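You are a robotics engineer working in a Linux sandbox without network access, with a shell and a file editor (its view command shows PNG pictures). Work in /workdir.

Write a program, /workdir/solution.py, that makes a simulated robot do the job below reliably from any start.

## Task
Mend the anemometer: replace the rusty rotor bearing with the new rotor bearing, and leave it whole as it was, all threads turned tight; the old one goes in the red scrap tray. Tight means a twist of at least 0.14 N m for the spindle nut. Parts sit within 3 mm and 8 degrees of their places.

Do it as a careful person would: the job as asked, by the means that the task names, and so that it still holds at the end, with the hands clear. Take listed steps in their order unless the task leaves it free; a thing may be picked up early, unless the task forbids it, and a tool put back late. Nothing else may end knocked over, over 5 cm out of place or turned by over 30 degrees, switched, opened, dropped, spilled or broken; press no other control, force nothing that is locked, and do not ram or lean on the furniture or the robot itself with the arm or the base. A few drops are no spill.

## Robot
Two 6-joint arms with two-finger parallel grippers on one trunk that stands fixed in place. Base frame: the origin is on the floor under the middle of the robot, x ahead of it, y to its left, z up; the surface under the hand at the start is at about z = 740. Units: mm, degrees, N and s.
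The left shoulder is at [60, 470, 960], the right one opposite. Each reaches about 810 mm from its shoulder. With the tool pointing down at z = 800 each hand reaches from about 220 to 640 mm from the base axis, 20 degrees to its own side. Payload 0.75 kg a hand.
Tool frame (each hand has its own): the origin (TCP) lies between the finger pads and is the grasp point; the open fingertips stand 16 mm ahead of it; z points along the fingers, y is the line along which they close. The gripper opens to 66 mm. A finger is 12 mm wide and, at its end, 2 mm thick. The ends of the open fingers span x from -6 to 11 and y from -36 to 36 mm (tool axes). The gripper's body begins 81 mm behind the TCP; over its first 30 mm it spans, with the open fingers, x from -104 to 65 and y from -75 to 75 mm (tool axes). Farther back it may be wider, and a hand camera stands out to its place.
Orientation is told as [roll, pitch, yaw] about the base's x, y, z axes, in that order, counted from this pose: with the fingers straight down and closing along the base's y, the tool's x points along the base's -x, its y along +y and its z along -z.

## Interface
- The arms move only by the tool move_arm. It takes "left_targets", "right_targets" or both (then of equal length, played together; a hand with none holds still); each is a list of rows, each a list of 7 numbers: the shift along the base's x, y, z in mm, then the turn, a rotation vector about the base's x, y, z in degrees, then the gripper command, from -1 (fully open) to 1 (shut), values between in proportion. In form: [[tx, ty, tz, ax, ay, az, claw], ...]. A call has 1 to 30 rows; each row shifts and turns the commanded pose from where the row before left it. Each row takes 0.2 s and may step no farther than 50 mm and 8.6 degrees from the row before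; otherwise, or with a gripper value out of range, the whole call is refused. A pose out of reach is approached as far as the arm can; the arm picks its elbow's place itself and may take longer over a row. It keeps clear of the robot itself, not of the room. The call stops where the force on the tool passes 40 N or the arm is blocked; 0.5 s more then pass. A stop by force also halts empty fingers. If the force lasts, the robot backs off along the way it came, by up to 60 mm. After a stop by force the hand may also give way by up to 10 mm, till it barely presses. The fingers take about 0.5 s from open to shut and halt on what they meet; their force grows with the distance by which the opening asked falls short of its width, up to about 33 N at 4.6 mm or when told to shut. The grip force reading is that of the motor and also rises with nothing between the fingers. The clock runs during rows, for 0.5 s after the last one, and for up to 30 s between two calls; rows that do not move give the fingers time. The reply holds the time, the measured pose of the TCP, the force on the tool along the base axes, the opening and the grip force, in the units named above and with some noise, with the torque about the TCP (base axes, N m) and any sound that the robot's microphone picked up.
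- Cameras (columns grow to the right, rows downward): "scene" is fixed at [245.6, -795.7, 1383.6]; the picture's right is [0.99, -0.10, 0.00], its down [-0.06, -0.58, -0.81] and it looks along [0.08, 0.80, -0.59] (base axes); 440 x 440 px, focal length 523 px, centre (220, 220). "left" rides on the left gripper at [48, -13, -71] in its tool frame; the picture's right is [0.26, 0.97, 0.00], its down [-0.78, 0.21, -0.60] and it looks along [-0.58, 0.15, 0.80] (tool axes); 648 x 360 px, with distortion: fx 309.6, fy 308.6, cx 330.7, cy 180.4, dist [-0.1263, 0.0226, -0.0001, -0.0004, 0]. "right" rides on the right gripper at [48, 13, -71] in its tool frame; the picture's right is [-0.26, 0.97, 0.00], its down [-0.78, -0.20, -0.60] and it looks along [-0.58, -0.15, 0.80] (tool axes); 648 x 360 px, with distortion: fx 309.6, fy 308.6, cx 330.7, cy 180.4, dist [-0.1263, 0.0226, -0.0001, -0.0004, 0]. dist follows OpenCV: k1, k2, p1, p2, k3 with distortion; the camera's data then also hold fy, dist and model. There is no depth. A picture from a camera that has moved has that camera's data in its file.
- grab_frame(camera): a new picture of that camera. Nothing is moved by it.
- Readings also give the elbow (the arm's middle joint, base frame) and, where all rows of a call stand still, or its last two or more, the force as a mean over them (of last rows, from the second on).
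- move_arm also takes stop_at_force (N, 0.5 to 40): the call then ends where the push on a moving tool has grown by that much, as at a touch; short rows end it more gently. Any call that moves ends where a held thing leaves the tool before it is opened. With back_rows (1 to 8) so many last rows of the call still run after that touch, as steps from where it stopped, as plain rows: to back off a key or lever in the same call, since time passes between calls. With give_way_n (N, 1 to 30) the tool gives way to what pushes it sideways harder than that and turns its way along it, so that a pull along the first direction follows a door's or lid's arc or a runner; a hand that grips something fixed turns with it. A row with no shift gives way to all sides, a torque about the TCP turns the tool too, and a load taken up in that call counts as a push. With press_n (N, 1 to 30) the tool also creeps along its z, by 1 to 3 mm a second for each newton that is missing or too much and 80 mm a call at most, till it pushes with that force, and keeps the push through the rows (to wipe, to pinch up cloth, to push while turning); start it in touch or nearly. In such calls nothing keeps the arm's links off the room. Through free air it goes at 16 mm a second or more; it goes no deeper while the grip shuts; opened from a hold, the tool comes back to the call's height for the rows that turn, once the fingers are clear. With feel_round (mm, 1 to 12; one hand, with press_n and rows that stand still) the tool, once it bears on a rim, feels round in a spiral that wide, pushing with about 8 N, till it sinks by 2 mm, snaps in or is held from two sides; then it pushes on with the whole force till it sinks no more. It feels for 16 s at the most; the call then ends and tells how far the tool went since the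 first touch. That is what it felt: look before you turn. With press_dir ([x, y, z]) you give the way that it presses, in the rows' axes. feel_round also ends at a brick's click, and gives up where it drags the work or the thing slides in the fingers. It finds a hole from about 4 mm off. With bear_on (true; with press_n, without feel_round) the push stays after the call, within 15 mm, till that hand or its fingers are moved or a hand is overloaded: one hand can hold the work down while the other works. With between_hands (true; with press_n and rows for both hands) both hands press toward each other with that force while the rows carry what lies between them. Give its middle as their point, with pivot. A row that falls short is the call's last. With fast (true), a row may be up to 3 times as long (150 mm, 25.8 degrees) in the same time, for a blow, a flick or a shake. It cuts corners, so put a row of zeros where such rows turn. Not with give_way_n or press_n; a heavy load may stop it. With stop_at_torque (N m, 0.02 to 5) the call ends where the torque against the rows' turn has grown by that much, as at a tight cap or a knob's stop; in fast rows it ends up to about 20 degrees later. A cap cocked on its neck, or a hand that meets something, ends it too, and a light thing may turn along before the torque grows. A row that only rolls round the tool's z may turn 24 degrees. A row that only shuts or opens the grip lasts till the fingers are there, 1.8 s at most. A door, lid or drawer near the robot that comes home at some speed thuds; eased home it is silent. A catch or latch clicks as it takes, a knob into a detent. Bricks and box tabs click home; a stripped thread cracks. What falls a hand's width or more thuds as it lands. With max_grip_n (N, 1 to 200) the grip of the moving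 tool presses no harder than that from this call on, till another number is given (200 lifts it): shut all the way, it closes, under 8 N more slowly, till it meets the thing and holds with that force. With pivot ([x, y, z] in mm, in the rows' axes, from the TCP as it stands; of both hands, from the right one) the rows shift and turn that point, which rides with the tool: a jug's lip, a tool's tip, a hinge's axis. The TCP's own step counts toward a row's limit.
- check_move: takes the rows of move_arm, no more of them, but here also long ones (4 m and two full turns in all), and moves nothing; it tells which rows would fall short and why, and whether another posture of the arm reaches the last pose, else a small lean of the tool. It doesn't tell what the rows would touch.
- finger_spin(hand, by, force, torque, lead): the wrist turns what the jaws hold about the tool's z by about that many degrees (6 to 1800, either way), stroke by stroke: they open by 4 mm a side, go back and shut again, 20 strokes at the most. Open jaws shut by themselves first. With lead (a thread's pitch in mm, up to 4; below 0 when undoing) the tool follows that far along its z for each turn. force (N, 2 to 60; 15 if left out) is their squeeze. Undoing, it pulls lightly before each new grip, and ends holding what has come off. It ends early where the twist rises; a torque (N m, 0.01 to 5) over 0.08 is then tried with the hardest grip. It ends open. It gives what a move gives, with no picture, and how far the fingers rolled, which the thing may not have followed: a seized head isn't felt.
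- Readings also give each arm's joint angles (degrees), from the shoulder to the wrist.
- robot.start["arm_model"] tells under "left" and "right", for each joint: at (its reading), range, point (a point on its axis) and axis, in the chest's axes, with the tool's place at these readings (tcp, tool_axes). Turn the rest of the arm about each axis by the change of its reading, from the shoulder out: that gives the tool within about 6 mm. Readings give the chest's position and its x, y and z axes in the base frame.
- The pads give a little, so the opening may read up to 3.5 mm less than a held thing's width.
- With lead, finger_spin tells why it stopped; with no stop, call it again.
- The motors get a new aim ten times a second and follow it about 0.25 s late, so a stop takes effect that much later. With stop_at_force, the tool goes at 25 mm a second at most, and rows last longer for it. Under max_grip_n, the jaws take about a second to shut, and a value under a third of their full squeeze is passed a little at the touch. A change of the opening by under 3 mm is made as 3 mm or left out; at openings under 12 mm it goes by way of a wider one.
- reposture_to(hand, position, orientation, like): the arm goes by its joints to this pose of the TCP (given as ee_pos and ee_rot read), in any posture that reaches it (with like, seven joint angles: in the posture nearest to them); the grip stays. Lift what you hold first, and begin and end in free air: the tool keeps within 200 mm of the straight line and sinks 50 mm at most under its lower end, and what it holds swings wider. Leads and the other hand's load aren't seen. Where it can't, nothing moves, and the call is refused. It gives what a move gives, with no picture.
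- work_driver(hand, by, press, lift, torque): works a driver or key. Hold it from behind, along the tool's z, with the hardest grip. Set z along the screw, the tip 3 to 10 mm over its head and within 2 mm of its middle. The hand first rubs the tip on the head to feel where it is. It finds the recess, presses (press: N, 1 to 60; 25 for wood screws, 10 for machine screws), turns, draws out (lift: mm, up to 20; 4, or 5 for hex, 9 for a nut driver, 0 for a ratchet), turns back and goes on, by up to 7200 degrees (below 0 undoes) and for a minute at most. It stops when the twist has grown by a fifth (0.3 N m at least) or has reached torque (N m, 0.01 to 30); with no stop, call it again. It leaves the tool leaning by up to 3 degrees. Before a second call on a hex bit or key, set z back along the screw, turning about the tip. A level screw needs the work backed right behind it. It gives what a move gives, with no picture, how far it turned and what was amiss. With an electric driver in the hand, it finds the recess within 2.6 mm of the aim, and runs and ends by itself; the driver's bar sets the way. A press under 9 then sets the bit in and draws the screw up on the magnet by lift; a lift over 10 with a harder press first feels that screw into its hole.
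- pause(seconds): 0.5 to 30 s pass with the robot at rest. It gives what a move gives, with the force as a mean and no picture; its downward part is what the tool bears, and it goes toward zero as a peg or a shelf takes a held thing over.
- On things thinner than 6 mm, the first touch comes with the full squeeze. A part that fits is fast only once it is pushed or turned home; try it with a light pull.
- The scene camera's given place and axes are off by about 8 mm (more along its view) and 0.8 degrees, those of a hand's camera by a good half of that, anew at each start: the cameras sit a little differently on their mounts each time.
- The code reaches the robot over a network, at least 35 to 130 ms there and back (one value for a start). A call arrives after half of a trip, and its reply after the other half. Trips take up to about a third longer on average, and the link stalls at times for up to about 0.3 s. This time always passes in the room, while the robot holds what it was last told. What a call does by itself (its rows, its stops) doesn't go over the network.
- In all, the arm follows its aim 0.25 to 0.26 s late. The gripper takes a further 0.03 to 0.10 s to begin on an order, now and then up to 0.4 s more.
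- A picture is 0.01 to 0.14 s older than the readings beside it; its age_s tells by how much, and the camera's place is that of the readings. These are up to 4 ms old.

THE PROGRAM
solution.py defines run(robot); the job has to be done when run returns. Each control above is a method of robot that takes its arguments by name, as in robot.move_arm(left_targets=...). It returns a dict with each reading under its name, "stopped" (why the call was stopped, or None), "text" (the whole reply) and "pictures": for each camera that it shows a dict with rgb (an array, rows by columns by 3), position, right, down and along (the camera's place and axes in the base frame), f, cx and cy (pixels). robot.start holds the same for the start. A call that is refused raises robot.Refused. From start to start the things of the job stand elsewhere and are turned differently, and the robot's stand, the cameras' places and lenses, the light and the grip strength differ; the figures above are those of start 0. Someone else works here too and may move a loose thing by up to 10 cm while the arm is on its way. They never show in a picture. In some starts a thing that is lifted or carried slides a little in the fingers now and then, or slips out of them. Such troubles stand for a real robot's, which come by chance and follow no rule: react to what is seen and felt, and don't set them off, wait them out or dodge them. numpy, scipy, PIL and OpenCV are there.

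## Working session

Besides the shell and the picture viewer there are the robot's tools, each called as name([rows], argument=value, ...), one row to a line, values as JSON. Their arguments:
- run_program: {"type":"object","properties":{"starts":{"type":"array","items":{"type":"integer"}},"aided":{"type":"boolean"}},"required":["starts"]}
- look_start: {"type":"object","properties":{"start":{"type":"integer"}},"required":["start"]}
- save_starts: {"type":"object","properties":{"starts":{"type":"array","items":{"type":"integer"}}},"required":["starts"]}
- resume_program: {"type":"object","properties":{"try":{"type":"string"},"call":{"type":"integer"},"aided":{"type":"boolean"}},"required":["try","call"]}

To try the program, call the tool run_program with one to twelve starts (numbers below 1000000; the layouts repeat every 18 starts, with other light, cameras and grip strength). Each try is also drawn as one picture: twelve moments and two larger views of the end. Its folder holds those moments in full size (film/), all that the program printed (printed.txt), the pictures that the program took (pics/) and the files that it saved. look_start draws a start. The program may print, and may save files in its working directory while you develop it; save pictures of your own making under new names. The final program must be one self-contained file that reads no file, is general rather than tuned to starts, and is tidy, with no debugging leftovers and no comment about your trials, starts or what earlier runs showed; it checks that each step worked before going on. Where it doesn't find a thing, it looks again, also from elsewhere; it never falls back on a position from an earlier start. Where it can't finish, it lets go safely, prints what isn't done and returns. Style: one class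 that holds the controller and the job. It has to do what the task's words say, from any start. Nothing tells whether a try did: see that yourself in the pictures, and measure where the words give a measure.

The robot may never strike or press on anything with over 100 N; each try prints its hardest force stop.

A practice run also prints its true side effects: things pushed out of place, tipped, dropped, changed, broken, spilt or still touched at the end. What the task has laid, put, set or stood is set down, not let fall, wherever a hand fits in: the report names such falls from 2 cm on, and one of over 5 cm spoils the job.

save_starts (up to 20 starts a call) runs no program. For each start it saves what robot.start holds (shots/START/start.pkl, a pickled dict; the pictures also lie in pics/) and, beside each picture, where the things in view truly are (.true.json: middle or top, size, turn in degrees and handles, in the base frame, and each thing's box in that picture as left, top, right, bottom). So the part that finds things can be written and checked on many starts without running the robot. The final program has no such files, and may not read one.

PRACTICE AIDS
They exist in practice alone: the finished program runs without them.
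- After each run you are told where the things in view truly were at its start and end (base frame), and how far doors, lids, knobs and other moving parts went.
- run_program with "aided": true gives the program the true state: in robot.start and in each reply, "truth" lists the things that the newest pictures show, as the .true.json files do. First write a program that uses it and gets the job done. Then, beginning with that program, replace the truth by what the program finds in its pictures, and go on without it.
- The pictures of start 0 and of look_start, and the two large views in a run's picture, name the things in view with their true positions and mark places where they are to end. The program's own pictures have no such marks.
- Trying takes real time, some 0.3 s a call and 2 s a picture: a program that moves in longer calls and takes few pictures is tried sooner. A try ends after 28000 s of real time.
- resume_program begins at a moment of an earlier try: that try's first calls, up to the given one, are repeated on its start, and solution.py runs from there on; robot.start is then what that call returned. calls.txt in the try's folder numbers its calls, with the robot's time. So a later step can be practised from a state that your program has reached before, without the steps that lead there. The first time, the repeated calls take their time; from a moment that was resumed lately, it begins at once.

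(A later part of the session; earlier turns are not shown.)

```bash
cd /workdir/dev; sed -n 421,900p p4_job.py; cat mk.sh; cat e7.py; cat rec.py; cat sm.sh
```

```text
        return best

    def adjust(self, sightings, fingers):
        """Find the joints' errors, the camera's mount and the body's pose that explain the sightings."""
        body, mount = self.body, self.given_mount

        def weighed(seen, pose):
            scale = np.linalg.cholesky(seen.information + beliefs(50, 30)).T
            return scale @ offset(inverse(seen.pose) @ pose, np.eye(4))

        def misses(x):
            camera, thing = mount @ twist(x[6:12]), body @ twist(x[12:])
            rows = [weighed(seen, inverse(forward(self.chain, seen.joints + x[:6])[0] @ camera) @ thing)
                    for seen in sightings]
            rows += [weighed(seen, inverse(camera)) for seen in fingers]
            lean = thing[:2, 2] / (0.1 * DEG)
            return np.r_[np.concatenate(rows) / 2, x[:12] / spread[:12], lean]

        spread = np.r_[0.01 * DEG, [2 * DEG] * 5, [5] * 3, [0.6 * DEG] * 3, [20] * 3, [3 * DEG] * 3]
        start = np.r_[self.errors, offset(inverse(mount) @ self.mount, np.eye(4)), np.zeros(6)]
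        x = least_squares(misses, start, x_scale=spread, loss="soft_l1", f_scale=2, max_nfev=30).x
        self.errors, self.mount, self.body = x[:6], mount @ twist(x[6:12]), body @ twist(x[12:])
        L("cal res", misses(x).std())

    def viewpoint(self, swing, height, back):
        """A reachable pose from which the camera faces the anemometer."""
        yaw = self.outward(self.body[:3, 3]) + swing
        place = self.body[:3, 3] + spin(yaw) @ [-back, 0, height]
        for nearer in range(0, 81, 10):
            pose = tool_pose(place + nearer * unit((self.shoulder - place) * [1, 1, 0]), yaw)
            if self.joints_for(pose) is not None:
                return pose
        return self.within_reach(pose)

    def calibrate(self):
        """Look at the anemometer from several sides and learn the arm's errors from it."""
        sightings, fingers = [], []
        self.swing_to(self.viewpoint(0, 230, 90))
        for place in ((0, 230, 90), (-45, 210, 60), (-70, 180, 10), (-15, 175, 15), (0, 190, 150), (45, 200, 70),
                      (70, 180, 15), (20, 175, 40), (-30, 220, 110), (30, 220, 110), (-90, 190, 50), (90, 190, 50)):
            swing, height, back = place
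            self.go(self.viewpoint(swing, height if sightings else max(height, 220), back))
            view = self.look()
            seen = self.fit_fingers(view)
            if seen.match > 0.75:
                fingers.append(seen)
                if not sightings:
                    self.mount = inverse(seen.pose)
                    view = self.placed(view)
            shape, radius = (self.assembly(), 36 if len(sightings) < 3 else 10) if sightings else (self.mast(), 80)
            found = search(view, shape, [self.body], radius, 3, beliefs(15, 5), 2, WIDE_REACHES)
            L("cal", swing, seen.match, found and (round(found.match, 2), round(found.shown, 2), offset(found.pose, self.body) * U))
            if found is not None:
                sightings.append(SimpleNamespace(pose=inverse(view.pose) @ found.pose, joints=view.joints,
                                                 information=found.information))
                self.adjust(sightings, fingers)
                self.see_rotor(self.placed(view), wide=len(sightings) == 1)
            if len(sightings) == 8:
                break
        if len(sightings) < 5 or not fingers:
            raise RuntimeError("cannot see the anemometer well enough")
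        self.rotor_yaw = yaw_of(self.stack["rotor"])
        L("res", np.degrees(self.errors), offset(inverse(self.given_mount) @ self.mount, np.eye(4)) * U, self.body[:3, 3], "rotor", self.rotor_yaw)

    def feel_friction(self):
        """Learn what the force reads while the tool rises and sinks freely over the anemometer."""
        self.travel(self.viewpoint(0, 155, 0))
        readings = []
        for rise in (4, 4, 4, 4, -4, -4, -4, -4):
            self.go(shifted(self.tool(), UP * rise), pace=4, rest=1)
            readings.append(self.read("force")[2])
        self.rising, self.sinking = np.mean(readings[1:4]), np.mean(readings[5:])
        L("friction", np.array(readings))

    # -- taking and setting down --------------------------------------------------------------

    def grip_pose(self, name, pose, yaw, lean=0.0):
        """Where the tool takes a part that stands at this pose."""
        pads = pose[:3, 3] + UP * (PARTS[name].fingertips + 5)
        return tool_pose(pads, yaw, lean) @ frame(None, [-1.8, 0, 5 - FINGERTIP])

    def plan_grip(self, name, swing=0.0):
        """The grip, as near to this swing as may be, that is within reach and clear of other things."""
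        pose = self.pose_of(name)
        outward = self.outward(pose[:3, 3])
        if name == "rotor":
            ways = [(yaw_of(pose) + 60 + 120 * k, 0) for k in range(3)]
        else:
            ways = [(outward + turned, 0) for turned in range(-120, 121, 15)]
        if name not in self.stack and name != "rotor":
            ways += [(outward, lean) for lean in (8, 16, 24, 32)] + [(0, lean) for lean in (-8, -16, -24, -32)]
        points = self.obstacles(self.things(*self.loose) if name in self.stack else self.all_but(name))
        ranked = []
        for yaw, lean in ways:
            grip = self.grip_pose(name, pose, yaw, lean)
            if self.joints_for(grip) is not None and self.joints_for(shifted(grip, UP * 20)) is not None:
                clearance = hand_clearance(grip, PARTS[name].width + 14, points)
                ranked.append((min(clearance, 12) - 0.03 * abs(self.swing(grip) - swing) - 0.3 * abs(lean), clearance, grip))
        if not ranked:
            raise RuntimeError(f"the {name} is out of reach")
        _, clearance, grip = max(ranked, key=lambda entry: entry[0])
        L("  grip", name, "clearance", clearance, "swing", self.swing(grip))
        return grip

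    def approach(self, name):
        """Hover over the part and see where it is now; gives the grip."""
        for _ in range(4):
            grip = self.plan_grip(name)
            self.travel(self.within_reach(shifted(grip, UP * 38)))
            self.set_opening(PARTS[name].width + 14)
            view = self.look()
            if name in self.stack:
                if self.see_body(view):
                    return self.plan_grip(name, self.swing(grip))
            elif self.see_loose(view, name, self.loose[name][:3, 3], 12):
                better = self.plan_grip(name, self.swing(grip))
                if abs(self.swing(better) - self.swing(grip)) < 20:
                    return better
            elif not self.see_loose(view, name, self.loose[name][:3, 3], 120):
                self.survey(name)
        raise InterruptedError(f"the {name} cannot be made out")

    def close_on(self, name):
        """Shut the fingers on the part that stands between them."""
        self.set_opening(0)
        if abs(self.read("gripper_width") - PARTS[name].width) > 4:
            self.set_opening(PARTS[name].width + 14)
            raise InterruptedError(f"the fingers did not close on the {name}")
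        tool, pose = self.tool(), self.pose_of(name)
        turned = wrap(yaw_of(pose) - yaw_of(tool), 120) if name == "rotor" else 0
        self.grasp = inverse(tool) @ frame(spin(yaw_of(tool) + turned), pose[:3, 3])
        self.grasp[1, 3] = 0
        self.stack.pop(name, None)
        self.loose.pop(name, None)
        self.held = name

    def take(self, name):
        grip = self.approach(name)
        self.go(shifted(grip, UP * 20), shifted(grip, UP * 4), pace=10)
        self.settle(grip)
        self.close_on(name)

    def nudge(self, goal, rise, slack):
        """Move the guided part up or down a little, and toward the goal's axis where it is off by over the slack."""
        miss = offset(goal, self.guided())
        L("    nudge", rise, "h", self.guided()[2, 3] - self.body[2, 3], "miss", miss[[0, 1, 3, 4]] * [1, 1, 57, 57], "F", np.array(self.read("force")))
        shift = np.clip(0.8 * beyond(miss[:2], slack), -6, 6)
        rotation = np.clip(0.7 * beyond(miss[3:5], 1.5 * DEG), -3 * DEG, 3 * DEG)
        self.trim(self.grasp[:3, 3], np.r_[shift, 0], np.r_[rotation, 0], rise)

    def lower(self, goal, force, slack):
        """Lower the guided part along the goal's axis till it is pushed back with this force; gives the height left."""
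        for _ in range(50):
            left = self.guided()[2, 3] - goal[2, 3]
            if self.push() > force or left < -3:
                break
            self.nudge(goal, -np.clip(left / 2, 2.5, 5), slack)
        L("  lowered", left, self.push())
        return left

    def ease_off(self):
        """Take the pressure off the guided part."""
        place = upright(self.guided())
        for _ in range(16):
            if self.push() < 2:
                break
            self.nudge(place, np.clip(self.push() / 3, 2, 5), 0.7)

    def let_go(self):
        self.ease_off()
        name, self.held = self.held, None
        if self.on_spindle(self.guided()):
            self.put_in_stack(name, self.guided())
        else:
            self.loose[name] = upright(self.guided())
        self.set_opening(PARTS[name].width + 12)

    def rise(self, height):
        self.go(self.within_reach(shifted(self.tool(), UP * height)), pace=12)

    def plan_parking(self, name, reserved=()):
        """A pose on the board where the part and the hand that holds it are clear of everything."""
        things = self.all_but(name, *(("cowl", "nut") if name == "rotor" and "nut" in self.stack else ())) + list(reserved)
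        points, outline = self.obstacles(things), outline_of(SHAPES[name], 10)
        tree = cKDTree(np.vstack([apply(pose, outline_of(shape) * scale)[:, :2]
                                  for shape, pose in things for scale in (1, 0.6, 0.2)]))
        spots = apply(self.body, [[x, y, PARTS[name].rest] for x in range(-160, 101, 10) for y in range(-330, 331, 10)])
        reach = np.linalg.norm((spots - self.shoulder)[:, :2], axis=1)
        spots = spots[np.argsort(np.linalg.norm(spots - self.body[:3, 3], axis=1) + np.abs(reach - 440))]
        for gap, farthest in ((40, 530), (28, 560), (15, 580)):
            for spot in spots:
                if not 290 < np.linalg.norm((spot - self.shoulder)[:2]) < farthest or tree.query(spot[:2])[0] < gap + 14:
                    continue
                for swing in (0, 20, -20, 40, -40, 60, -60):
                    yaw = self.outward(spot) + swing
                    pose = frame(spin(yaw + 180), spot)
                    placed, grip = apply(pose, outline), self.grip_pose(name, pose, yaw)
                    if (self.on_board(placed, 0 if name == "rotor" else 25) and tree.query(placed[:, :2])[0].min() > gap
                            and hand_clearance(grip, PARTS[name].width + 14, points) > 15
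                            and self.joints_for(shifted(grip, [-15, 0, 0])) is not None):
                        return pose
        raise RuntimeError(f"there is no room to put the {name} down")

    def plan_scrapping(self):
        """The middle of the tray, with the fingers opening along its length if the arm can reach that."""
        tray, name = self.loose["tray"], self.held
        place = tray[:3, 3] + UP * TRAY_FLOOR
        outward = self.outward(place)
        yaws = [outward + wrap(yaw_of(tray) + 90 - outward, 180), outward]
        for yaw, lean in [(yaws[0], 0)] + [(outward, lean) for lean in (0, 8, 16, 24, -8, -16, -24)]:
            pose = frame(spin(yaw + 180) @ turn([0, lean * DEG, 0]), place + UP * abs(lean) / 4)
            if all(self.joints_for(shifted(pose, UP * z) @ inverse(self.grasp)) is not None for z in (0, 45)):
                return pose
        raise RuntimeError("the tray is out of reach")

    def is_bare(self, view, name, pose):
        """Whether the picture shows nothing but board where the part is to stand."""
        outline = outline_of(SHAPES[name], 3) * [1, 1, 0]
        points = np.vstack([apply(pose, outline + 25 * unit(outline) * k) for k in (-0.4, 0, 0.5, 1)])
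        pixels = pixels_of(view, np.c_[points[:, :2], np.full(len(points), self.body[2, 3])])
        tones = sample(view.tones, pixels)[in_sight(without(view, *self.things(name), *self.all_but()), pixels)]
        return len(tones) < 10 or (np.abs(tones - np.median(tones, axis=0)) > (45, 25)).any(1).mean() < 0.03

    def choose_place(self):
        """Hover over a place for the held part, and see that it is still fit for it."""
        name = self.held
        for attempt in range(3):
            if name == "rusty bearing":
                place = self.plan_scrapping()
            else:
                rotor = [(SHAPES["rotor"], self.plan_parking("rotor"))] if "rotor" in self.stack else []
                place = self.plan_parking(name, rotor)
            self.travel(self.within_reach(shifted(place, UP * 120) @ inverse(self.grasp)))
            view = self.look()
            self.see_held(view)
            if name == "rusty bearing":
                if self.see_loose(view, "tray", place[:3, 3], 15):
                    return self.plan_scrapping()
                self.survey("tray")
            elif attempt or self.is_bare(view, name, place):
                return place
            else:
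                L("NOT BARE")
                self.survey(*self.loose)
        raise InterruptedError("the tray cannot be made out")

    def set_down(self):
        name, place = self.held, self.choose_place()
        self.go(shifted(place, UP * 45) @ inverse(self.grasp))
        if name == "rusty bearing":
            if not self.see_loose(self.look(), "tray", place[:3, 3], 15):
                raise InterruptedError("the tray is no longer in its place")
            place = self.plan_scrapping()
        else:
            self.go(shifted(place, UP * 18) @ inverse(self.grasp), pace=12)
        if self.lower(place, 3.5, 2.0) > 6:
            raise InterruptedError(f"the {name} met something on its way down")
        self.let_go()
        self.rise(45)

    # -- taking apart -------------------------------------------------------------------------

    def body_lift(self, level):
        """How far the body has been dragged up from this level."""
        view, body = self.look(), self.body
        self.see_held(view)
        if self.see_body(view) or self.see_body(view, tilt=3):
            lift = self.body[2, 3] - level
        else:
            lift = 5.0 if self.pull() > 5 else 0.0
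        self.body = body
        return lift

    def draw_off(self):
        """Lift the held part off the spindle; one that sits tight is twisted to and fro meanwhile."""
        name = self.held
        view = self.look()
        self.see_held(view)
        self.see_body(view)
        self.body = upright(self.body)
        level, axis = self.body[2, 3], self.axis(0, yaw_of(self.guided()))
        tight, lift, next_look = False, 0.0, self.height_of(name) + 3
        for _ in range(90):
            height = self.height_of(name)
            if height > SPINDLE_TOP + 8 + lift and lift < 4 and self.pull() < 6:
                return
            if tight and height < SPINDLE_TOP - 3 + lift:
                way = -150 if self.swing(self.tool()) > 0 else 150
                rise = np.clip(6 - 2 * lift - max(0, self.pull() - 3) / 2, -2, 6)
                self.roll(way, 22, rise / 2)
                self.roll(-way, 22, rise / 2)
                L("    twist", rise, "h", self.height_of(name), "F", np.array(self.read("force")), np.array(self.read("torque")))
                if np.linalg.norm(offset(axis, self.guided())[:2]) > 2.5:
                    self.nudge(axis, 0, 1.0)
            else:
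                self.nudge(axis, 3 if height < PARTS[name].seat + 8 else 5, 1.0)
            if tight or self.pull() > 3.5 or self.height_of(name) > next_look:
                lift, next_look = self.body_lift(level), self.height_of(name) + 14
                tight = tight or lift > 1.5 or self.pull() > 5
                L("  lift", lift, "pull", self.pull(), "tight", tight)
                if lift > 4:
                    self.nudge(axis, 2 - lift, 1.0)
                elif tight and self.on_spindle(self.guided()) and not self.sits_well():
                    raise InterruptedError(f"the {name} has slid in the fingers")
        raise RuntimeError(f"the {name} does not come off the spindle")

    def sits_well(self):
        """Whether the held part is still deep enough between the pads, and in their middle."""
        x, _, z = self.grasp[:3, 3]
        return -1.5 < x < 6 and z < FINGERTIP + PARTS[self.held].fingertips + 6

    def grip_nut(self, swing):
        """Wind the open hand round to this swing and take the nut."""
        self.roll(swing - self.swing(self.tool()), 22)
        self.settle(self.grip_pose("nut", self.pose_of("nut"), yaw_of(self.tool()) + 180) @ frame(None, [0.6, 0, 0]))
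        self.close_on("nut")

    def release_nut(self, height):
        self.held, self.stack["nut"] = None, frame(None, UP * height)
        self.set_opening(PARTS["nut"].width + 12)

    def unscrew(self):
        """Turn the nut stroke by stroke till it can be lifted."""
        seat = PARTS["nut"].seat
        self.go(shifted(self.approach("nut"), UP * 6), pace=10)
        for _ in range(16):
            height = self.height_of("nut")
            self.grip_nut(-STROKE / 2)
            before = self.tool()[2, 3]
            self.roll(STROKE, 16)
            height = min(height + THREAD_PITCH * STROKE / 360, seat + THREAD_LENGTH)
            L("  stroke", height, "rose", self.tool()[2, 3] - before, np.array(self.read("force")), np.array(self.read("torque")))
            if height > seat + THREAD_LENGTH - 0.3 and self.nut_lifts(before):
                return
            self.release_nut(height)
        raise RuntimeError("the nut does not come off")

    def nut_lifts(self, start):
        """Pull lightly; if the body comes along, lower it again."""
        level, axis = self.body[2, 3], self.axis(0, yaw_of(self.pose_of("nut")))
        for _ in range(8):
            if self.tool()[2, 3] > start + 4.5 or self.pull() > 6:
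                break
            self.nudge(axis, 2.5, 2.0)
        lift = self.body_lift(level)
        L("  nut lifts", self.tool()[2, 3] - start, "lift", lift, "pull", self.pull())
        if self.tool()[2, 3] - start - lift > 3 and lift < 2 and self.pull() < 6:
            return True
        for _ in range(10):
            if self.pull() < 0 and self.tool()[2, 3] < start + 2:
                break
            self.nudge(axis, -2.5, 2.0)
        return False

    def remove(self, name):
        """Take a part off the spindle; the rusty bearing goes into the tray, the others onto the board."""
        if name in self.stack:
            if name == "nut":
                self.unscrew()
            else:
                self.take(name)
            self.draw_off()
        elif self.held != name:
            self.take(name)
            self.rise(40)
        self.set_down()

    # -- putting together ---------------------------------------------------------------------

    def yaw_on_spindle(self, name):
        """The rotor goes back as it stood; the nut starts with the hand wound back for a stroke."""
        straight = self.outward(self.body[:3, 3]) + 180
        if name == "rotor":
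            return straight + wrap(yaw_of(self.body) + self.rotor_yaw - straight, 120)
        return straight + (STROKE / 2 - 5 if name == "nut" else 0)

    def line_up(self, yaw, aside):
        """Bring the held part's bore to just above the spindle's tip; gives the axis to go down along."""
        name = self.held
        self.travel(self.axis(SPINDLE_TOP + 24, yaw) @ inverse(self.grasp))
        self.settle(self.axis(SPINDLE_TOP + 20, yaw) @ inverse(self.grasp), self.grasp[:3, 3], 2.0, 5.0)
        view = self.look()
        self.see_held(view)
        if not self.see_body(view):
            raise InterruptedError("the spindle cannot be made out")
        self.body = upright(self.body)
        axis = shifted(self.axis(0, yaw), aside)
        for _ in range(20):
            gap, miss = self.height_of(name) - SPINDLE_TOP, offset(axis, self.guided())
            lined_up = np.hypot(*miss[:2]) < 0.7 and np.hypot(*miss[3:5]) < 2 * DEG
            if self.push() > 4 or gap < 1 or gap < 5 and lined_up:
                break
            self.nudge(axis, -4 if gap > 9 else -2 if gap > 5 else 0, 0.0)
        tr(self, name.split()[0], "body")
        return axis

    def thread_on(self):
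        """Slide the held part onto the spindle as far as it goes with a light push."""
        name = self.held
        yaw = self.yaw_on_spindle(name)
        depth = PARTS[name].seat + (THREAD_LENGTH - 2 if name == "nut" else 0)
        for attempt in range(8):
            axis = self.line_up(yaw, spin(140 * attempt) @ [1.2 * (attempt > 1), 0, 0])
            self.lower(shifted(axis, UP * max(depth, SPINDLE_TOP - 10)), 4, 0.4)
            self.see_held(self.look())
            if self.on_spindle(self.guided()):
                if name != "nut":
                    self.lower(self.axis(depth, yaw), 7, 0.5)
                return
            L("MISSED THE SPINDLE", offset(self.guided(), axis) * U)
            self.ease_off()
            self.rise(20)
        raise RuntimeError(f"the {name} does not go onto the spindle")

    def press_home(self, name):
        """Push a part down onto its seat with the fingertips, one on each side of the spindle."""
        part, yaw = PARTS[name], yaw_of(self.tool())
        self.grasp = frame(np.diag([1.0, -1.0, -1.0]), [3, 0, FINGERTIP + part.height])
        above = self.axis(self.height_of(name) + 10, yaw) @ inverse(self.grasp)
        self.go(above, pace=10)
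        self.settle(above, self.grasp[:3, 3], 1.5, 4.0, 1.5)
        self.set_opening(17)
        self.lower(self.axis(part.seat + 4.5, yaw), 32, 0.7)
        left = self.lower(self.axis(part.seat, yaw), min(self.push() + 4, 28), 0.7)
        self.stack[name][2, 3] = part.seat + max(left, 0)
        self.ease_off()
        self.set_opening(part.width + 14)

    def gap_under(self, name):
        """Look at a part on the spindle from above; gives how far it is from its seat."""
        self.travel(self.grip_pose(name, self.axis(self.height_of(name) + 40, 0), yaw_of(self.tool()) + 180))
        view = self.look()
        self.see_body(view)
        if not self.see_on_spindle(view, name):
            raise InterruptedError(f"the {name} cannot be seen on the spindle")
        return self.height_of(name) - PARTS[name].seat

    def screw_down(self):
        """Turn the nut stroke by stroke till it resists, and then slowly till it is tight."""
        seat, snug = PARTS["nut"].seat, False
        if not self.held:
            self.go(shifted(self.approach("nut"), UP * 6), pace=10)
        for _ in range(14):
            if not self.held:
                self.grip_nut(60 if snug else STROKE / 2 - 5)
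            height, before = self.height_of("nut"), self.swing(self.tool())
            if snug:
                resisted = not self.roll(-100, 4, stop_at_torque=TIGHTENING_TORQUE)
            else:
                resisted = not self.roll(-STROKE, 12, stop_at_torque=0.12)
            turned = (before - self.swing(self.tool()) + 20) % 360 - 20
            L("  stroke", height, turned, resisted, self.reply["stopped"], np.array(self.read("force")), np.array(self.read("torque")))
            self.ease_off()
            self.release_nut(max(seat, height - THREAD_PITCH * turned / 360))
            if snug and resisted:
                return
            snug = resisted
        raise InterruptedError("the nut does not get tight")

    def install(self, name):
        """Put a part on the spindle and see that it sits on its seat."""
        if name not in self.stack:
            if self.held != name:
                self.take(name)
                self.rise(40)
            self.thread_on()
        if name == "nut":
            self.screw_down()
        elif self.held:
            self.let_go()
        if name != "nut" and self.gap_under(name) > 1.5:
            self.press_home(name)
        if self.gap_under(name) > 1.8:
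            raise InterruptedError(f"the {name} does not reach its seat")
        self.stack[name][2, 3] = PARTS[name].seat

    # -- the job ------------------------------------------------------------------------------

    def recover(self, name):
        """After a setback, get clear and find out where the part is."""
#!/bin/bash
cd /workdir/dev; cat p1_geometry.py p2_shapes.py p3_vision.py p4_job.py > core.py
if [ -n "$1" ]; then cat core.py rec.py "$@" > ../solution.py; else cp core.py ../solution.py; fi
python3 -m py_compile ../solution.py
def mark(m,tag): m.call('pause',seconds=0.5); keep(m,tag)
def job(robot):
    Mender(robot).mend()

import pickle, os, time, traceback
np.set_printoptions(precision=2,suppress=True,linewidth=170)
U=np.array([1,1,1,57.3,57.3,57.3])
_LOG=[]
def L(*a):
    _LOG.append(' '.join(str(round(x,2)) if isinstance(x,(float,np.floating)) else str(x) for x in a))
class Rec:
    def __init__(s,robot):
        s._r=robot; s.start=robot.start; s.Refused=robot.Refused; s.log=[('start',{},s._strip(robot.start))]
    def _strip(s,r):
        o={k:v for k,v in r.items() if k!='pictures'}
        o['pictures']={c:{k:(cv2.imencode('.png',v[...,::-1])[1] if k=='rgb' else v) for k,v in p.items()} for c,p in r.get('pictures',{}).items()}
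        return o
    def __getattr__(s,n):
        def f(**kw):
            r=getattr(s._r,n)(**kw); s.log.append((n,kw,s._strip(r)))
            if r.get('stopped'): L('  #%d'%(len(s.log)-1),n,'STOPPED',r['stopped'])
            return r
        return f
    def save(s):
        pickle.dump(s.log,open('log.pkl','wb')); open('dbg.txt','w').write('\n'.join(_LOG)+'\n')
def truth(r,name):
    for t in r.get('truth',[]):
        if t['name']==name: return t
def keep(m,tag):
    d={k:v for k,v in vars(m).items() if k not in('robot','reply')}
    pickle.dump(d,open('state_%s.pkl'%tag,'wb')); L('KEEP',tag,'call',len(m.robot.log)-1)
def restore(robot,path):
    m=Mender.__new__(Mender); vars(m).update(pickle.load(open(path,'rb'))); m.robot=robot; m.reply=robot.start
    if 'right_ee_pos' not in m.reply: m.reply=robot.pause(seconds=0.5)
    return m
def run(robot):
    robot=Rec(robot)
    try: job(robot)
    except Exception: L(traceback.format_exc()); print(traceback.format_exc()[-600:])
    finally: robot.save()
def begin(robot):
    m=Mender(robot); b=truth(robot.start,'anemometer body')
    m.body=frame(spin(b['yaw']),[b['centre'][0],b['centre'][1],750])
    hand='right' if b['centre'][1]<0 else 'left'
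    m.use('left' if hand=='right' else 'right'); m.go(tool_pose([280,380*m.side,1080],0))
    m.use(hand); m.calibrate(); return m
def tr(m,*names):
    r=m.robot.grab_frame(camera='scene')
    for t in r.get('truth',[]):
        if any(n in t['name'] for n in names): L('   T',t['name'],t.get('centre'),'yaw',t.get('yaw'),'tilt',t.get('tilt'),t.get('foot_top_z'))
def st(m,tag):
    t=m.tool(); L(tag,'#%d'%(len(m.robot.log)-1),'t',m.reply['time_s'],'tool-body',t[:3,3]-m.body[:3,3],'z',-t[:2,2]*57.3,'yaw',bearing_of(-t[:3,0]),'F',np.array(m.read('force')),'T',np.array(m.read('torque')),'w',m.read('gripper_width'),'g',m.read('finger_force'))
#!/bin/bash
# summary of the runs with this number
cd /workdir/runs; n=${1:-$(ls -d 0* | tail -1 | cut -c1-3)}
for d in ${n}_*; do echo "== $d: $(grep KEEP $d/dbg.txt | awk '{printf "%s:%s ",$2,$4}')"; grep "SETBACK\|MISSED\|OUT OF\|STOPPED\|Error\|NOT BARE\|GIVE" $d/dbg.txt | grep -v "torque grew\|raise " | cut -c1-${W:-150} | sed 's/np.float64//g; s/array//g' | head -${N:-12}; done
```

```bash
cd /workdir/dev; sed -n 900,945p p4_job.py; cat off.py; cat dbg.sh; cat t22.py; cat t23.py; cat e10.py; ls ../runs | tail -20
```

```text
        """After a setback, get clear and find out where the part is."""
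        if self.held and self.on_spindle(self.guided()):
            self.let_go()
        if not self.held:
            self.set_opening(PARTS[name].width + 14)
        self.rise(40)
        if self.held or name in self.loose and np.linalg.norm((self.loose[name] - self.body)[:2, 3]) > 200:
            return
        self.travel(self.viewpoint(0, 175, 10))
        view = self.look()
        if not self.see_on_spindle(view, name):
            self.loose[name] = self.pose_of(name)
            self.stack.pop(name, None)

    def insist(self, step, name):
        """Do a step for a part, beginning it anew after each setback."""
        reason = None
        for _ in range(6):
            try:
                if reason:
                    self.recover(name)
                return step(name)
            except InterruptedError as setback:
                reason = str(setback)
                L("SETBACK", reason)
                tr(self, "")
        raise RuntimeError(reason)

    def mend(self):
        self.find_anemometer()
        self.calibrate()
        self.feel_friction()
        self.survey("tray", "new bearing")
        mark(self, "ready")
        for name in ("nut", "cowl", "rotor", "rusty bearing"):
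            self.insist(self.remove, name)
            mark(self, "off_" + name.split()[0])
        for name in ("new bearing", "rotor", "cowl", "nut"):
            self.insist(self.install, name)
            mark(self, "on_" + name.split()[0])
        self.rise(60)
"""offline helpers: replay a run's log, rebuild views"""
import pickle,sys,time,traceback
import core
from core import *
np.set_printoptions(precision=2,suppress=True,linewidth=190)
U=core.U=np.array([1,1,1,57.3,57.3,57.3])
def say(*a): print(' '.join(str(round(x,2)) if isinstance(x,(float,np.floating)) else str(x) for x in a).replace('np.float64','').replace('array',''))
core.L=say
for n in('keep','mark','tr'): setattr(core,n,lambda *a:None)
def dec(p): return {**p,'rgb':cv2.imdecode(p['rgb'],1)[...,::-1]}
def full(r): return {**r,'pictures':{c:dec(p) for c,p in r['pictures'].items()}}
def getlog(run): return pickle.load(open('/workdir/runs/%s/log.pkl'%run,'rb'))
class Replay:
    """gives the logged replies in order; pictures by their turn"""
    class Refused(Exception): pass
    def __init__(s,run): s.log=getlog(run); s.start=full(s.log[0][2]); s.i=0
    def __getattr__(s,n):
        def f(**kw):
            s.i+=1
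            while s.log[s.i][0]!=n or (n=='grab_frame' and s.log[s.i][1]!=kw): s.i+=1
            return full(s.log[s.i][2])
        return f
def load(run,state):
    log=getlog(run)
    m=Mender.__new__(Mender); vars(m).update(pickle.load(open('/workdir/runs/%s.pkl'%state,'rb')))
    views=[]
    for i,(n,kw,r) in enumerate(log):
        if m.hand+'_ee_pos' in r: m.reply=r
        if n=='grab_frame' and kw['camera']==m.hand:
            v=make_view(dec(r['pictures'][m.hand])); v.joints,v.opening=m.joints(),m.read('gripper_width'); v.i=i; v.raw=dec(r['pictures'][m.hand])['rgb']; v.truth=r.get('truth')
            views.append(m.placed(v))
    return m,views
def overlay(view,items,box=None,scale=3):
    raw=view.raw if hasattr(view,'raw') else np.uint8(np.clip(view.rgb,0,255))
    im=cv2.resize(np.ascontiguousarray(raw[...,::-1]),None,fx=scale,fy=scale,interpolation=cv2.INTER_CUBIC)
    allp=[]
    for k,(shape,pose) in enumerate(items):
        e=edges_for(view,shape,pose,1.0); px=pixels_of(view,apply(pose,e.points)); ok=in_sight(view,px); allp.append(px[ok])
        for p in px[ok]: cv2.circle(im,tuple(np.int32((p+0.5)*scale-0.5+0.5)),1,[(0,255,0),(255,0,255),(0,255,255)][k%3],-1)
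    if box:
        c=np.vstack(allp[:1]).mean(0)*scale; w,h=box; x=int(np.clip(c[0]-w/2,0,im.shape[1]-w)); y=int(np.clip(c[1]-h/2,0,im.shape[0]-h)); im=im[y:y+h,x:x+w]
    return im
def sheet(ims,cols,out='/workdir/pics/m.png'):
    ims=list(ims)
    while len(ims)%cols: ims.append(np.zeros_like(ims[0]))
    cv2.imwrite(out,np.vstack([np.hstack(ims[i:i+cols]) for i in range(0,len(ims),cols)]))
#!/bin/bash
cd /workdir/runs; d=${1:-$(ls -d 0* 1* 2>/dev/null| tail -1)}; echo $d; cut -c1-${W:-220} $d/dbg.txt | sed 's/np.float64//g; s/array//g; s/anemometer //'
from off import *
run,a,b=sys.argv[1],int(sys.argv[2]),int(sys.argv[3]); hand=sys.argv[4] if len(sys.argv)>4 else 'right'
log=getlog(run)
for i in range(a,min(b,len(log))):
    n,kw,r=log[i]
    if hand+'_ee_pos' not in r: continue
    rows=np.array(kw.get(hand+'_targets',np.zeros((1,7))))
    extra=[l for l in r['text'].split('\n') if not l.startswith(('left_','right_','time_s','chest'))]
    print(i,n[:4],len(rows),np.round(rows[:,:6].sum(0),1),np.array(r[hand+'_ee_pos']),np.array(r[hand+'_joint angles'])[[0,1,3,4,5,6]],np.array(r[hand+'_force']),' '.join(extra)[:int(sys.argv[5]) if len(sys.argv)>5 else 110])
from off import *
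import glob
run=sorted(glob.glob('/workdir/runs/0*'))[-1].split('/')[-1]
log=getlog(run); ims=[]
class R: start=full(log[0][2])
m=Mender(R)
for n,kw,r in log:
    if 'right_ee_pos' in r: m.reply=r
    if n=='grab_frame':
        v=make_view(dec(r['pictures']['left'])); tool=m.read_pose(m.reply)
        im=cv2.resize(np.uint8(255*(dec(r['pictures']['left'])['rgb'][...,::-1]/255.)**0.6),None,fx=1.5,fy=1.5,interpolation=cv2.INTER_CUBIC)
        eye=apply(inverse(tool),v.pose[:3,3]); k=np.argmax(np.abs(eye+[0,0,60])); print(eye)
        for a in range(-100,101,25):
            for b in (range(-131,20,25) if k<2 else range(-100,101,25)):
                p=[0,a,b] if k==0 else [a,0,b] if k==1 else [a,b,-81]
                q=(pixels_of(v,apply(tool,p))*1.5).astype(int); cv2.circle(im,tuple(map(int,q)),2,(0,0,255) if (a==0 or b in(-81,0)) else (0,255,0),-1)
        ims.append(im[:,130:850])
sheet(ims,2)
def job(robot):
    m=Mender(robot); m.use('left'); m.go(tool_pose([280,380,1080],0)); m.use('right')
    m.swing_to(tool_pose([400,-110,980],45))
    m.body=frame(None,[0,0,750]); P=np.array([1.8,0,20]); m.held=None
    for place,far in (([395,-5],[330,-200]),([515,-130],[450,-300]),([330,-130],[300,-250])):
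      for swing in (0,145,-40):
        yaw=m.outward(np.r_[place,0])+swing
        def G(h): return tool_pose([*place,750+h],yaw)@frame(None,-P)
        m.travel(tool_pose([*far,920],30)); m.travel(G(143)); L('--',place,swing)
        m.settle(G(133),P,across=1,height=3)
        out=[]
        for k in range(8):
            miss=m.miss(G(121),P); m.trim(P,np.r_[0.8*beyond(miss[:2],0.2),0],np.r_[0.7*beyond(miss[3:5],1.5*DEG),0],-2.5)
            miss=m.miss(G(121),P); out.append((round(-miss[2],1),round(np.hypot(*miss[:2]),1)))
        L('   descent',*['%.0f:%.1f'%o for o in out],'tilt',np.hypot(*miss[3:5])/DEG)
026_start3
027_start10
028_start3
029_start3
030_start3
031_start3
032_start0
032_start14
032_start16
032_start2
033_start16
033_start3
034_start2
035_start2
036_start0
036_start1
036_start11
036_start16
036_start2
036_start5
```

```bash
cd /workdir/runs; ls 036_start1 036_start1/film | head -40; cat 036_start1/printed.txt | head -30; grep -n "SETBACK" -A12 036_start1/dbg.txt | cut -c1-220 | head -70
```

```text
036_start1:
calls.txt
dbg.txt
film
film.png
log.pkl
pics
printed.txt
solution.py
state_ready.pkl

036_start1/film:
00_0s.png
01_11s.png
02_36s.png
03_53s.png
04_69s.png
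05_88s.png
06_114s.png
07_141s.png
08_168s.png
09_196s.png
10_217s.png
11_220s.png
Traceback (most recent call last):
  File "solution.py", line 1558, in run
    try: job(robot)
         ~~~^^^^^^^
  File "solution.py", line 1575, in job
    Mender(robot).mend()
    ~~~~~~~~~~~~~~~~~~^^
  File "solution.py", line 1518, in mend
    self.insist(self.remove, name)
    ~~~~~~~~~~~^^^^^^^^^^^^^^^^^^^
  File "solution.py", line 1509, in insist
    raise RuntimeError(reason)
RuntimeError: the arm was stopped on its way

70:SETBACK the nut slipped out of the fingers
71-   T new rotor bearing [289.0, -200.0, 757.0] yaw -101.0 tilt 0 [750.0, 764.0]
72-   T cup rotor [397.0, -79.0, 836.0] yaw -90.0 tilt 0 [815.0, 857.0]
73-   T rain cowl [400.0, -60.0, 853.0] yaw -90.0 tilt 0 [846.0, 860.0]
74-   T spindle nut [298.0, -80.0, 760.0] yaw 100.0 tilt 180 [750.0, 770.0]
75-   T rusty rotor bearing [400.0, -60.0, 819.0] yaw -90.0 tilt 0 [812.0, 826.0]
76-   T red scrap tray inside None yaw -90.0 tilt None None
77-   T anemometer body [400.0, -60.0, 811.0] yaw -90.0 tilt 0 [750.0, 871.0]
78-   T anemometer kit board [370.0, -60.0, 749.0] yaw -90.0 tilt 0 [740.0, 757.0]
79-   T scrap tray [440.0, -320.0, 764.0] yaw -90.0 tilt 0 [750.0, 778.0]
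80-   T anemometer leaflet [666.0, -52.0, 873.0] yaw -85.0 tilt 0 [740.0, 1005.0]
81-   T orange t-shirt [583.0, 463.0, 784.0] yaw None tilt None None
82-  on spindle nut None
--
95:SETBACK the arm met something
96-   T cup rotor [397.0, -79.0, 836.0] yaw -90.0 tilt 0 [815.0, 857.0]
97-   T rain cowl [400.0, -60.0, 853.0] yaw -90.0 tilt 0 [846.0, 860.0]
98-   T spindle nut [298.0, -80.0, 760.0] yaw 100.0 tilt 180 [750.0, 770.0]
99-   T rusty rotor bearing [400.0, -60.0, 819.0] yaw -90.0 tilt 0 [812.0, 826.0]
100-   T red scrap tray inside None yaw -90.0 tilt None None
101-   T anemometer kit board [370.0, -60.0, 749.0] yaw -90.0 tilt 0 [740.0, 757.0]
102-   T anemometer body [400.0, -60.0, 811.0] yaw -90.0 tilt 0 [750.0, 871.0]
103-   T scrap tray [440.0, -320.0, 764.0] yaw -90.0 tilt 0 [750.0, 778.0]
104-   T anemometer leaflet [666.0, -52.0, 873.0] yaw -85.0 tilt 0 [740.0, 1005.0]
105-   T orange t-shirt [583.0, 463.0, 784.0] yaw None tilt None None
106-OUT OF REACH , approached as far as the arm can: row 2 (row 2: the arm can't take that pose from this posture; short by 7.0 mm and 0.0 degrees)
107-right joints allow 
108:SETBACK the arm was stopped on its way
109-   T cup rotor [397.0, -79.0, 836.0] yaw -90.0 tilt 0 [815.0, 857.0]
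110-   T rain cowl [400.0, -60.0, 853.0] yaw -90.0 tilt 0 [846.0, 860.0]
111-   T spindle nut [298.0, -80.0, 760.0] yaw 100.0 tilt 180 [750.0, 770.0]
112-   T rusty rotor bearing [400.0, -60.0, 819.0] yaw -90.0 tilt 0 [812.0, 826.0]
113-   T red scrap tray inside None yaw -90.0 tilt None None
114-   T anemometer kit board [370.0, -60.0, 749.0] yaw -90.0 tilt 0 [740.0, 757.0]
115-   T anemometer body [400.0, -60.0, 811.0] yaw -90.0 tilt 0 [750.0, 871.0]
116-   T scrap tray [440.0, -320.0, 764.0] yaw -90.0 tilt 0 [750.0, 778.0]
117-   T anemometer leaflet [666.0, -52.0, 873.0] yaw -85.0 tilt 0 [740.0, 1005.0]
118-   T orange t-shirt [583.0, 463.0, 784.0] yaw None tilt None None
119-  on spindle nut None
120-  grip nut clearance 19.5 swing 0.0
--
127:SETBACK the arm met something
128-   T cup rotor [397.0, -79.0, 836.0] yaw -90.0 tilt 0 [815.0, 857.0]
129-   T rain cowl [400.0, -60.0, 853.0] yaw -90.0 tilt 0 [846.0, 860.0]
130-   T spindle nut [296.0, -79.0, 760.0] yaw 102.0 tilt 180 [750.0, 770.0]
131-   T rusty rotor bearing [400.0, -60.0, 819.0] yaw -90.0 tilt 0 [812.0, 826.0]
132-   T red scrap tray inside None yaw -90.0 tilt None None
133-   T anemometer kit board [370.0, -60.0, 749.0] yaw -90.0 tilt 0 [740.0, 757.0]
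134-   T anemometer body [400.0, -60.0, 811.0] yaw -90.0 tilt 0 [750.0, 871.0]
135-   T scrap tray [440.0, -320.0, 764.0] yaw -90.0 tilt 0 [750.0, 778.0]
136-   T anemometer leaflet [666.0, -52.0, 873.0] yaw -85.0 tilt 0 [740.0, 1005.0]
137-   T orange t-shirt [583.0, 463.0, 784.0] yaw None tilt None None
138-OUT OF REACH , approached as far as the arm can: row 1 (row 1: the arm can't take that pose from this posture; short by 23.0 mm and 4.0 degrees)
139-right joints allow
140:SETBACK the arm was stopped on its way
141-   T cup rotor [397.0, -79.0, 836.0] yaw -90.0 tilt 0 [815.0, 857.0]
142-   T rain cowl [400.0, -60.0, 853.0] yaw -90.0 tilt 0 [846.0, 860.0]
143-   T spindle nut [290.0, -78.0, 760.0] yaw 99.0 tilt 180 [750.0, 770.0]
144-   T rusty rotor bearing [400.0, -60.0, 819.0] yaw -90.0 tilt 0 [812.0, 826.0]
145-   T red scrap tray inside None yaw -90.0 tilt None None
146-   T anemometer kit board [370.0, -60.0, 749.0] yaw -90.0 tilt 0 [740.0, 757.0]
147-   T anemometer body [400.0, -60.0, 811.0] yaw -90.0 tilt 0 [750.0, 871.0]
148-   T scrap tray [440.0, -320.0, 764.0] yaw -90.0 tilt 0 [750.0, 778.0]
149-   T anemometer leaflet [666.0, -52.0, 873.0] yaw -85.0 tilt 0 [740.0, 1005.0]
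150-   T orange t-shirt [583.0, 463.0, 784.0] yaw None tilt None None
151-OUT OF REACH , approached as far as the arm can: row 1 (row 1: the arm can't take that pose from this posture; short by 13.0 mm and 1.0 degrees)
152-right joints allow
153:SETBACK the arm was stopped on its way
154-   T cup rotor [397.0, -79.0, 836.0] yaw -90.0 tilt 0 [815.0, 857.0]
155-   T rain cowl [400.0, -60.0, 853.0] yaw -90.0 tilt 0 [846.0, 860.0]
```

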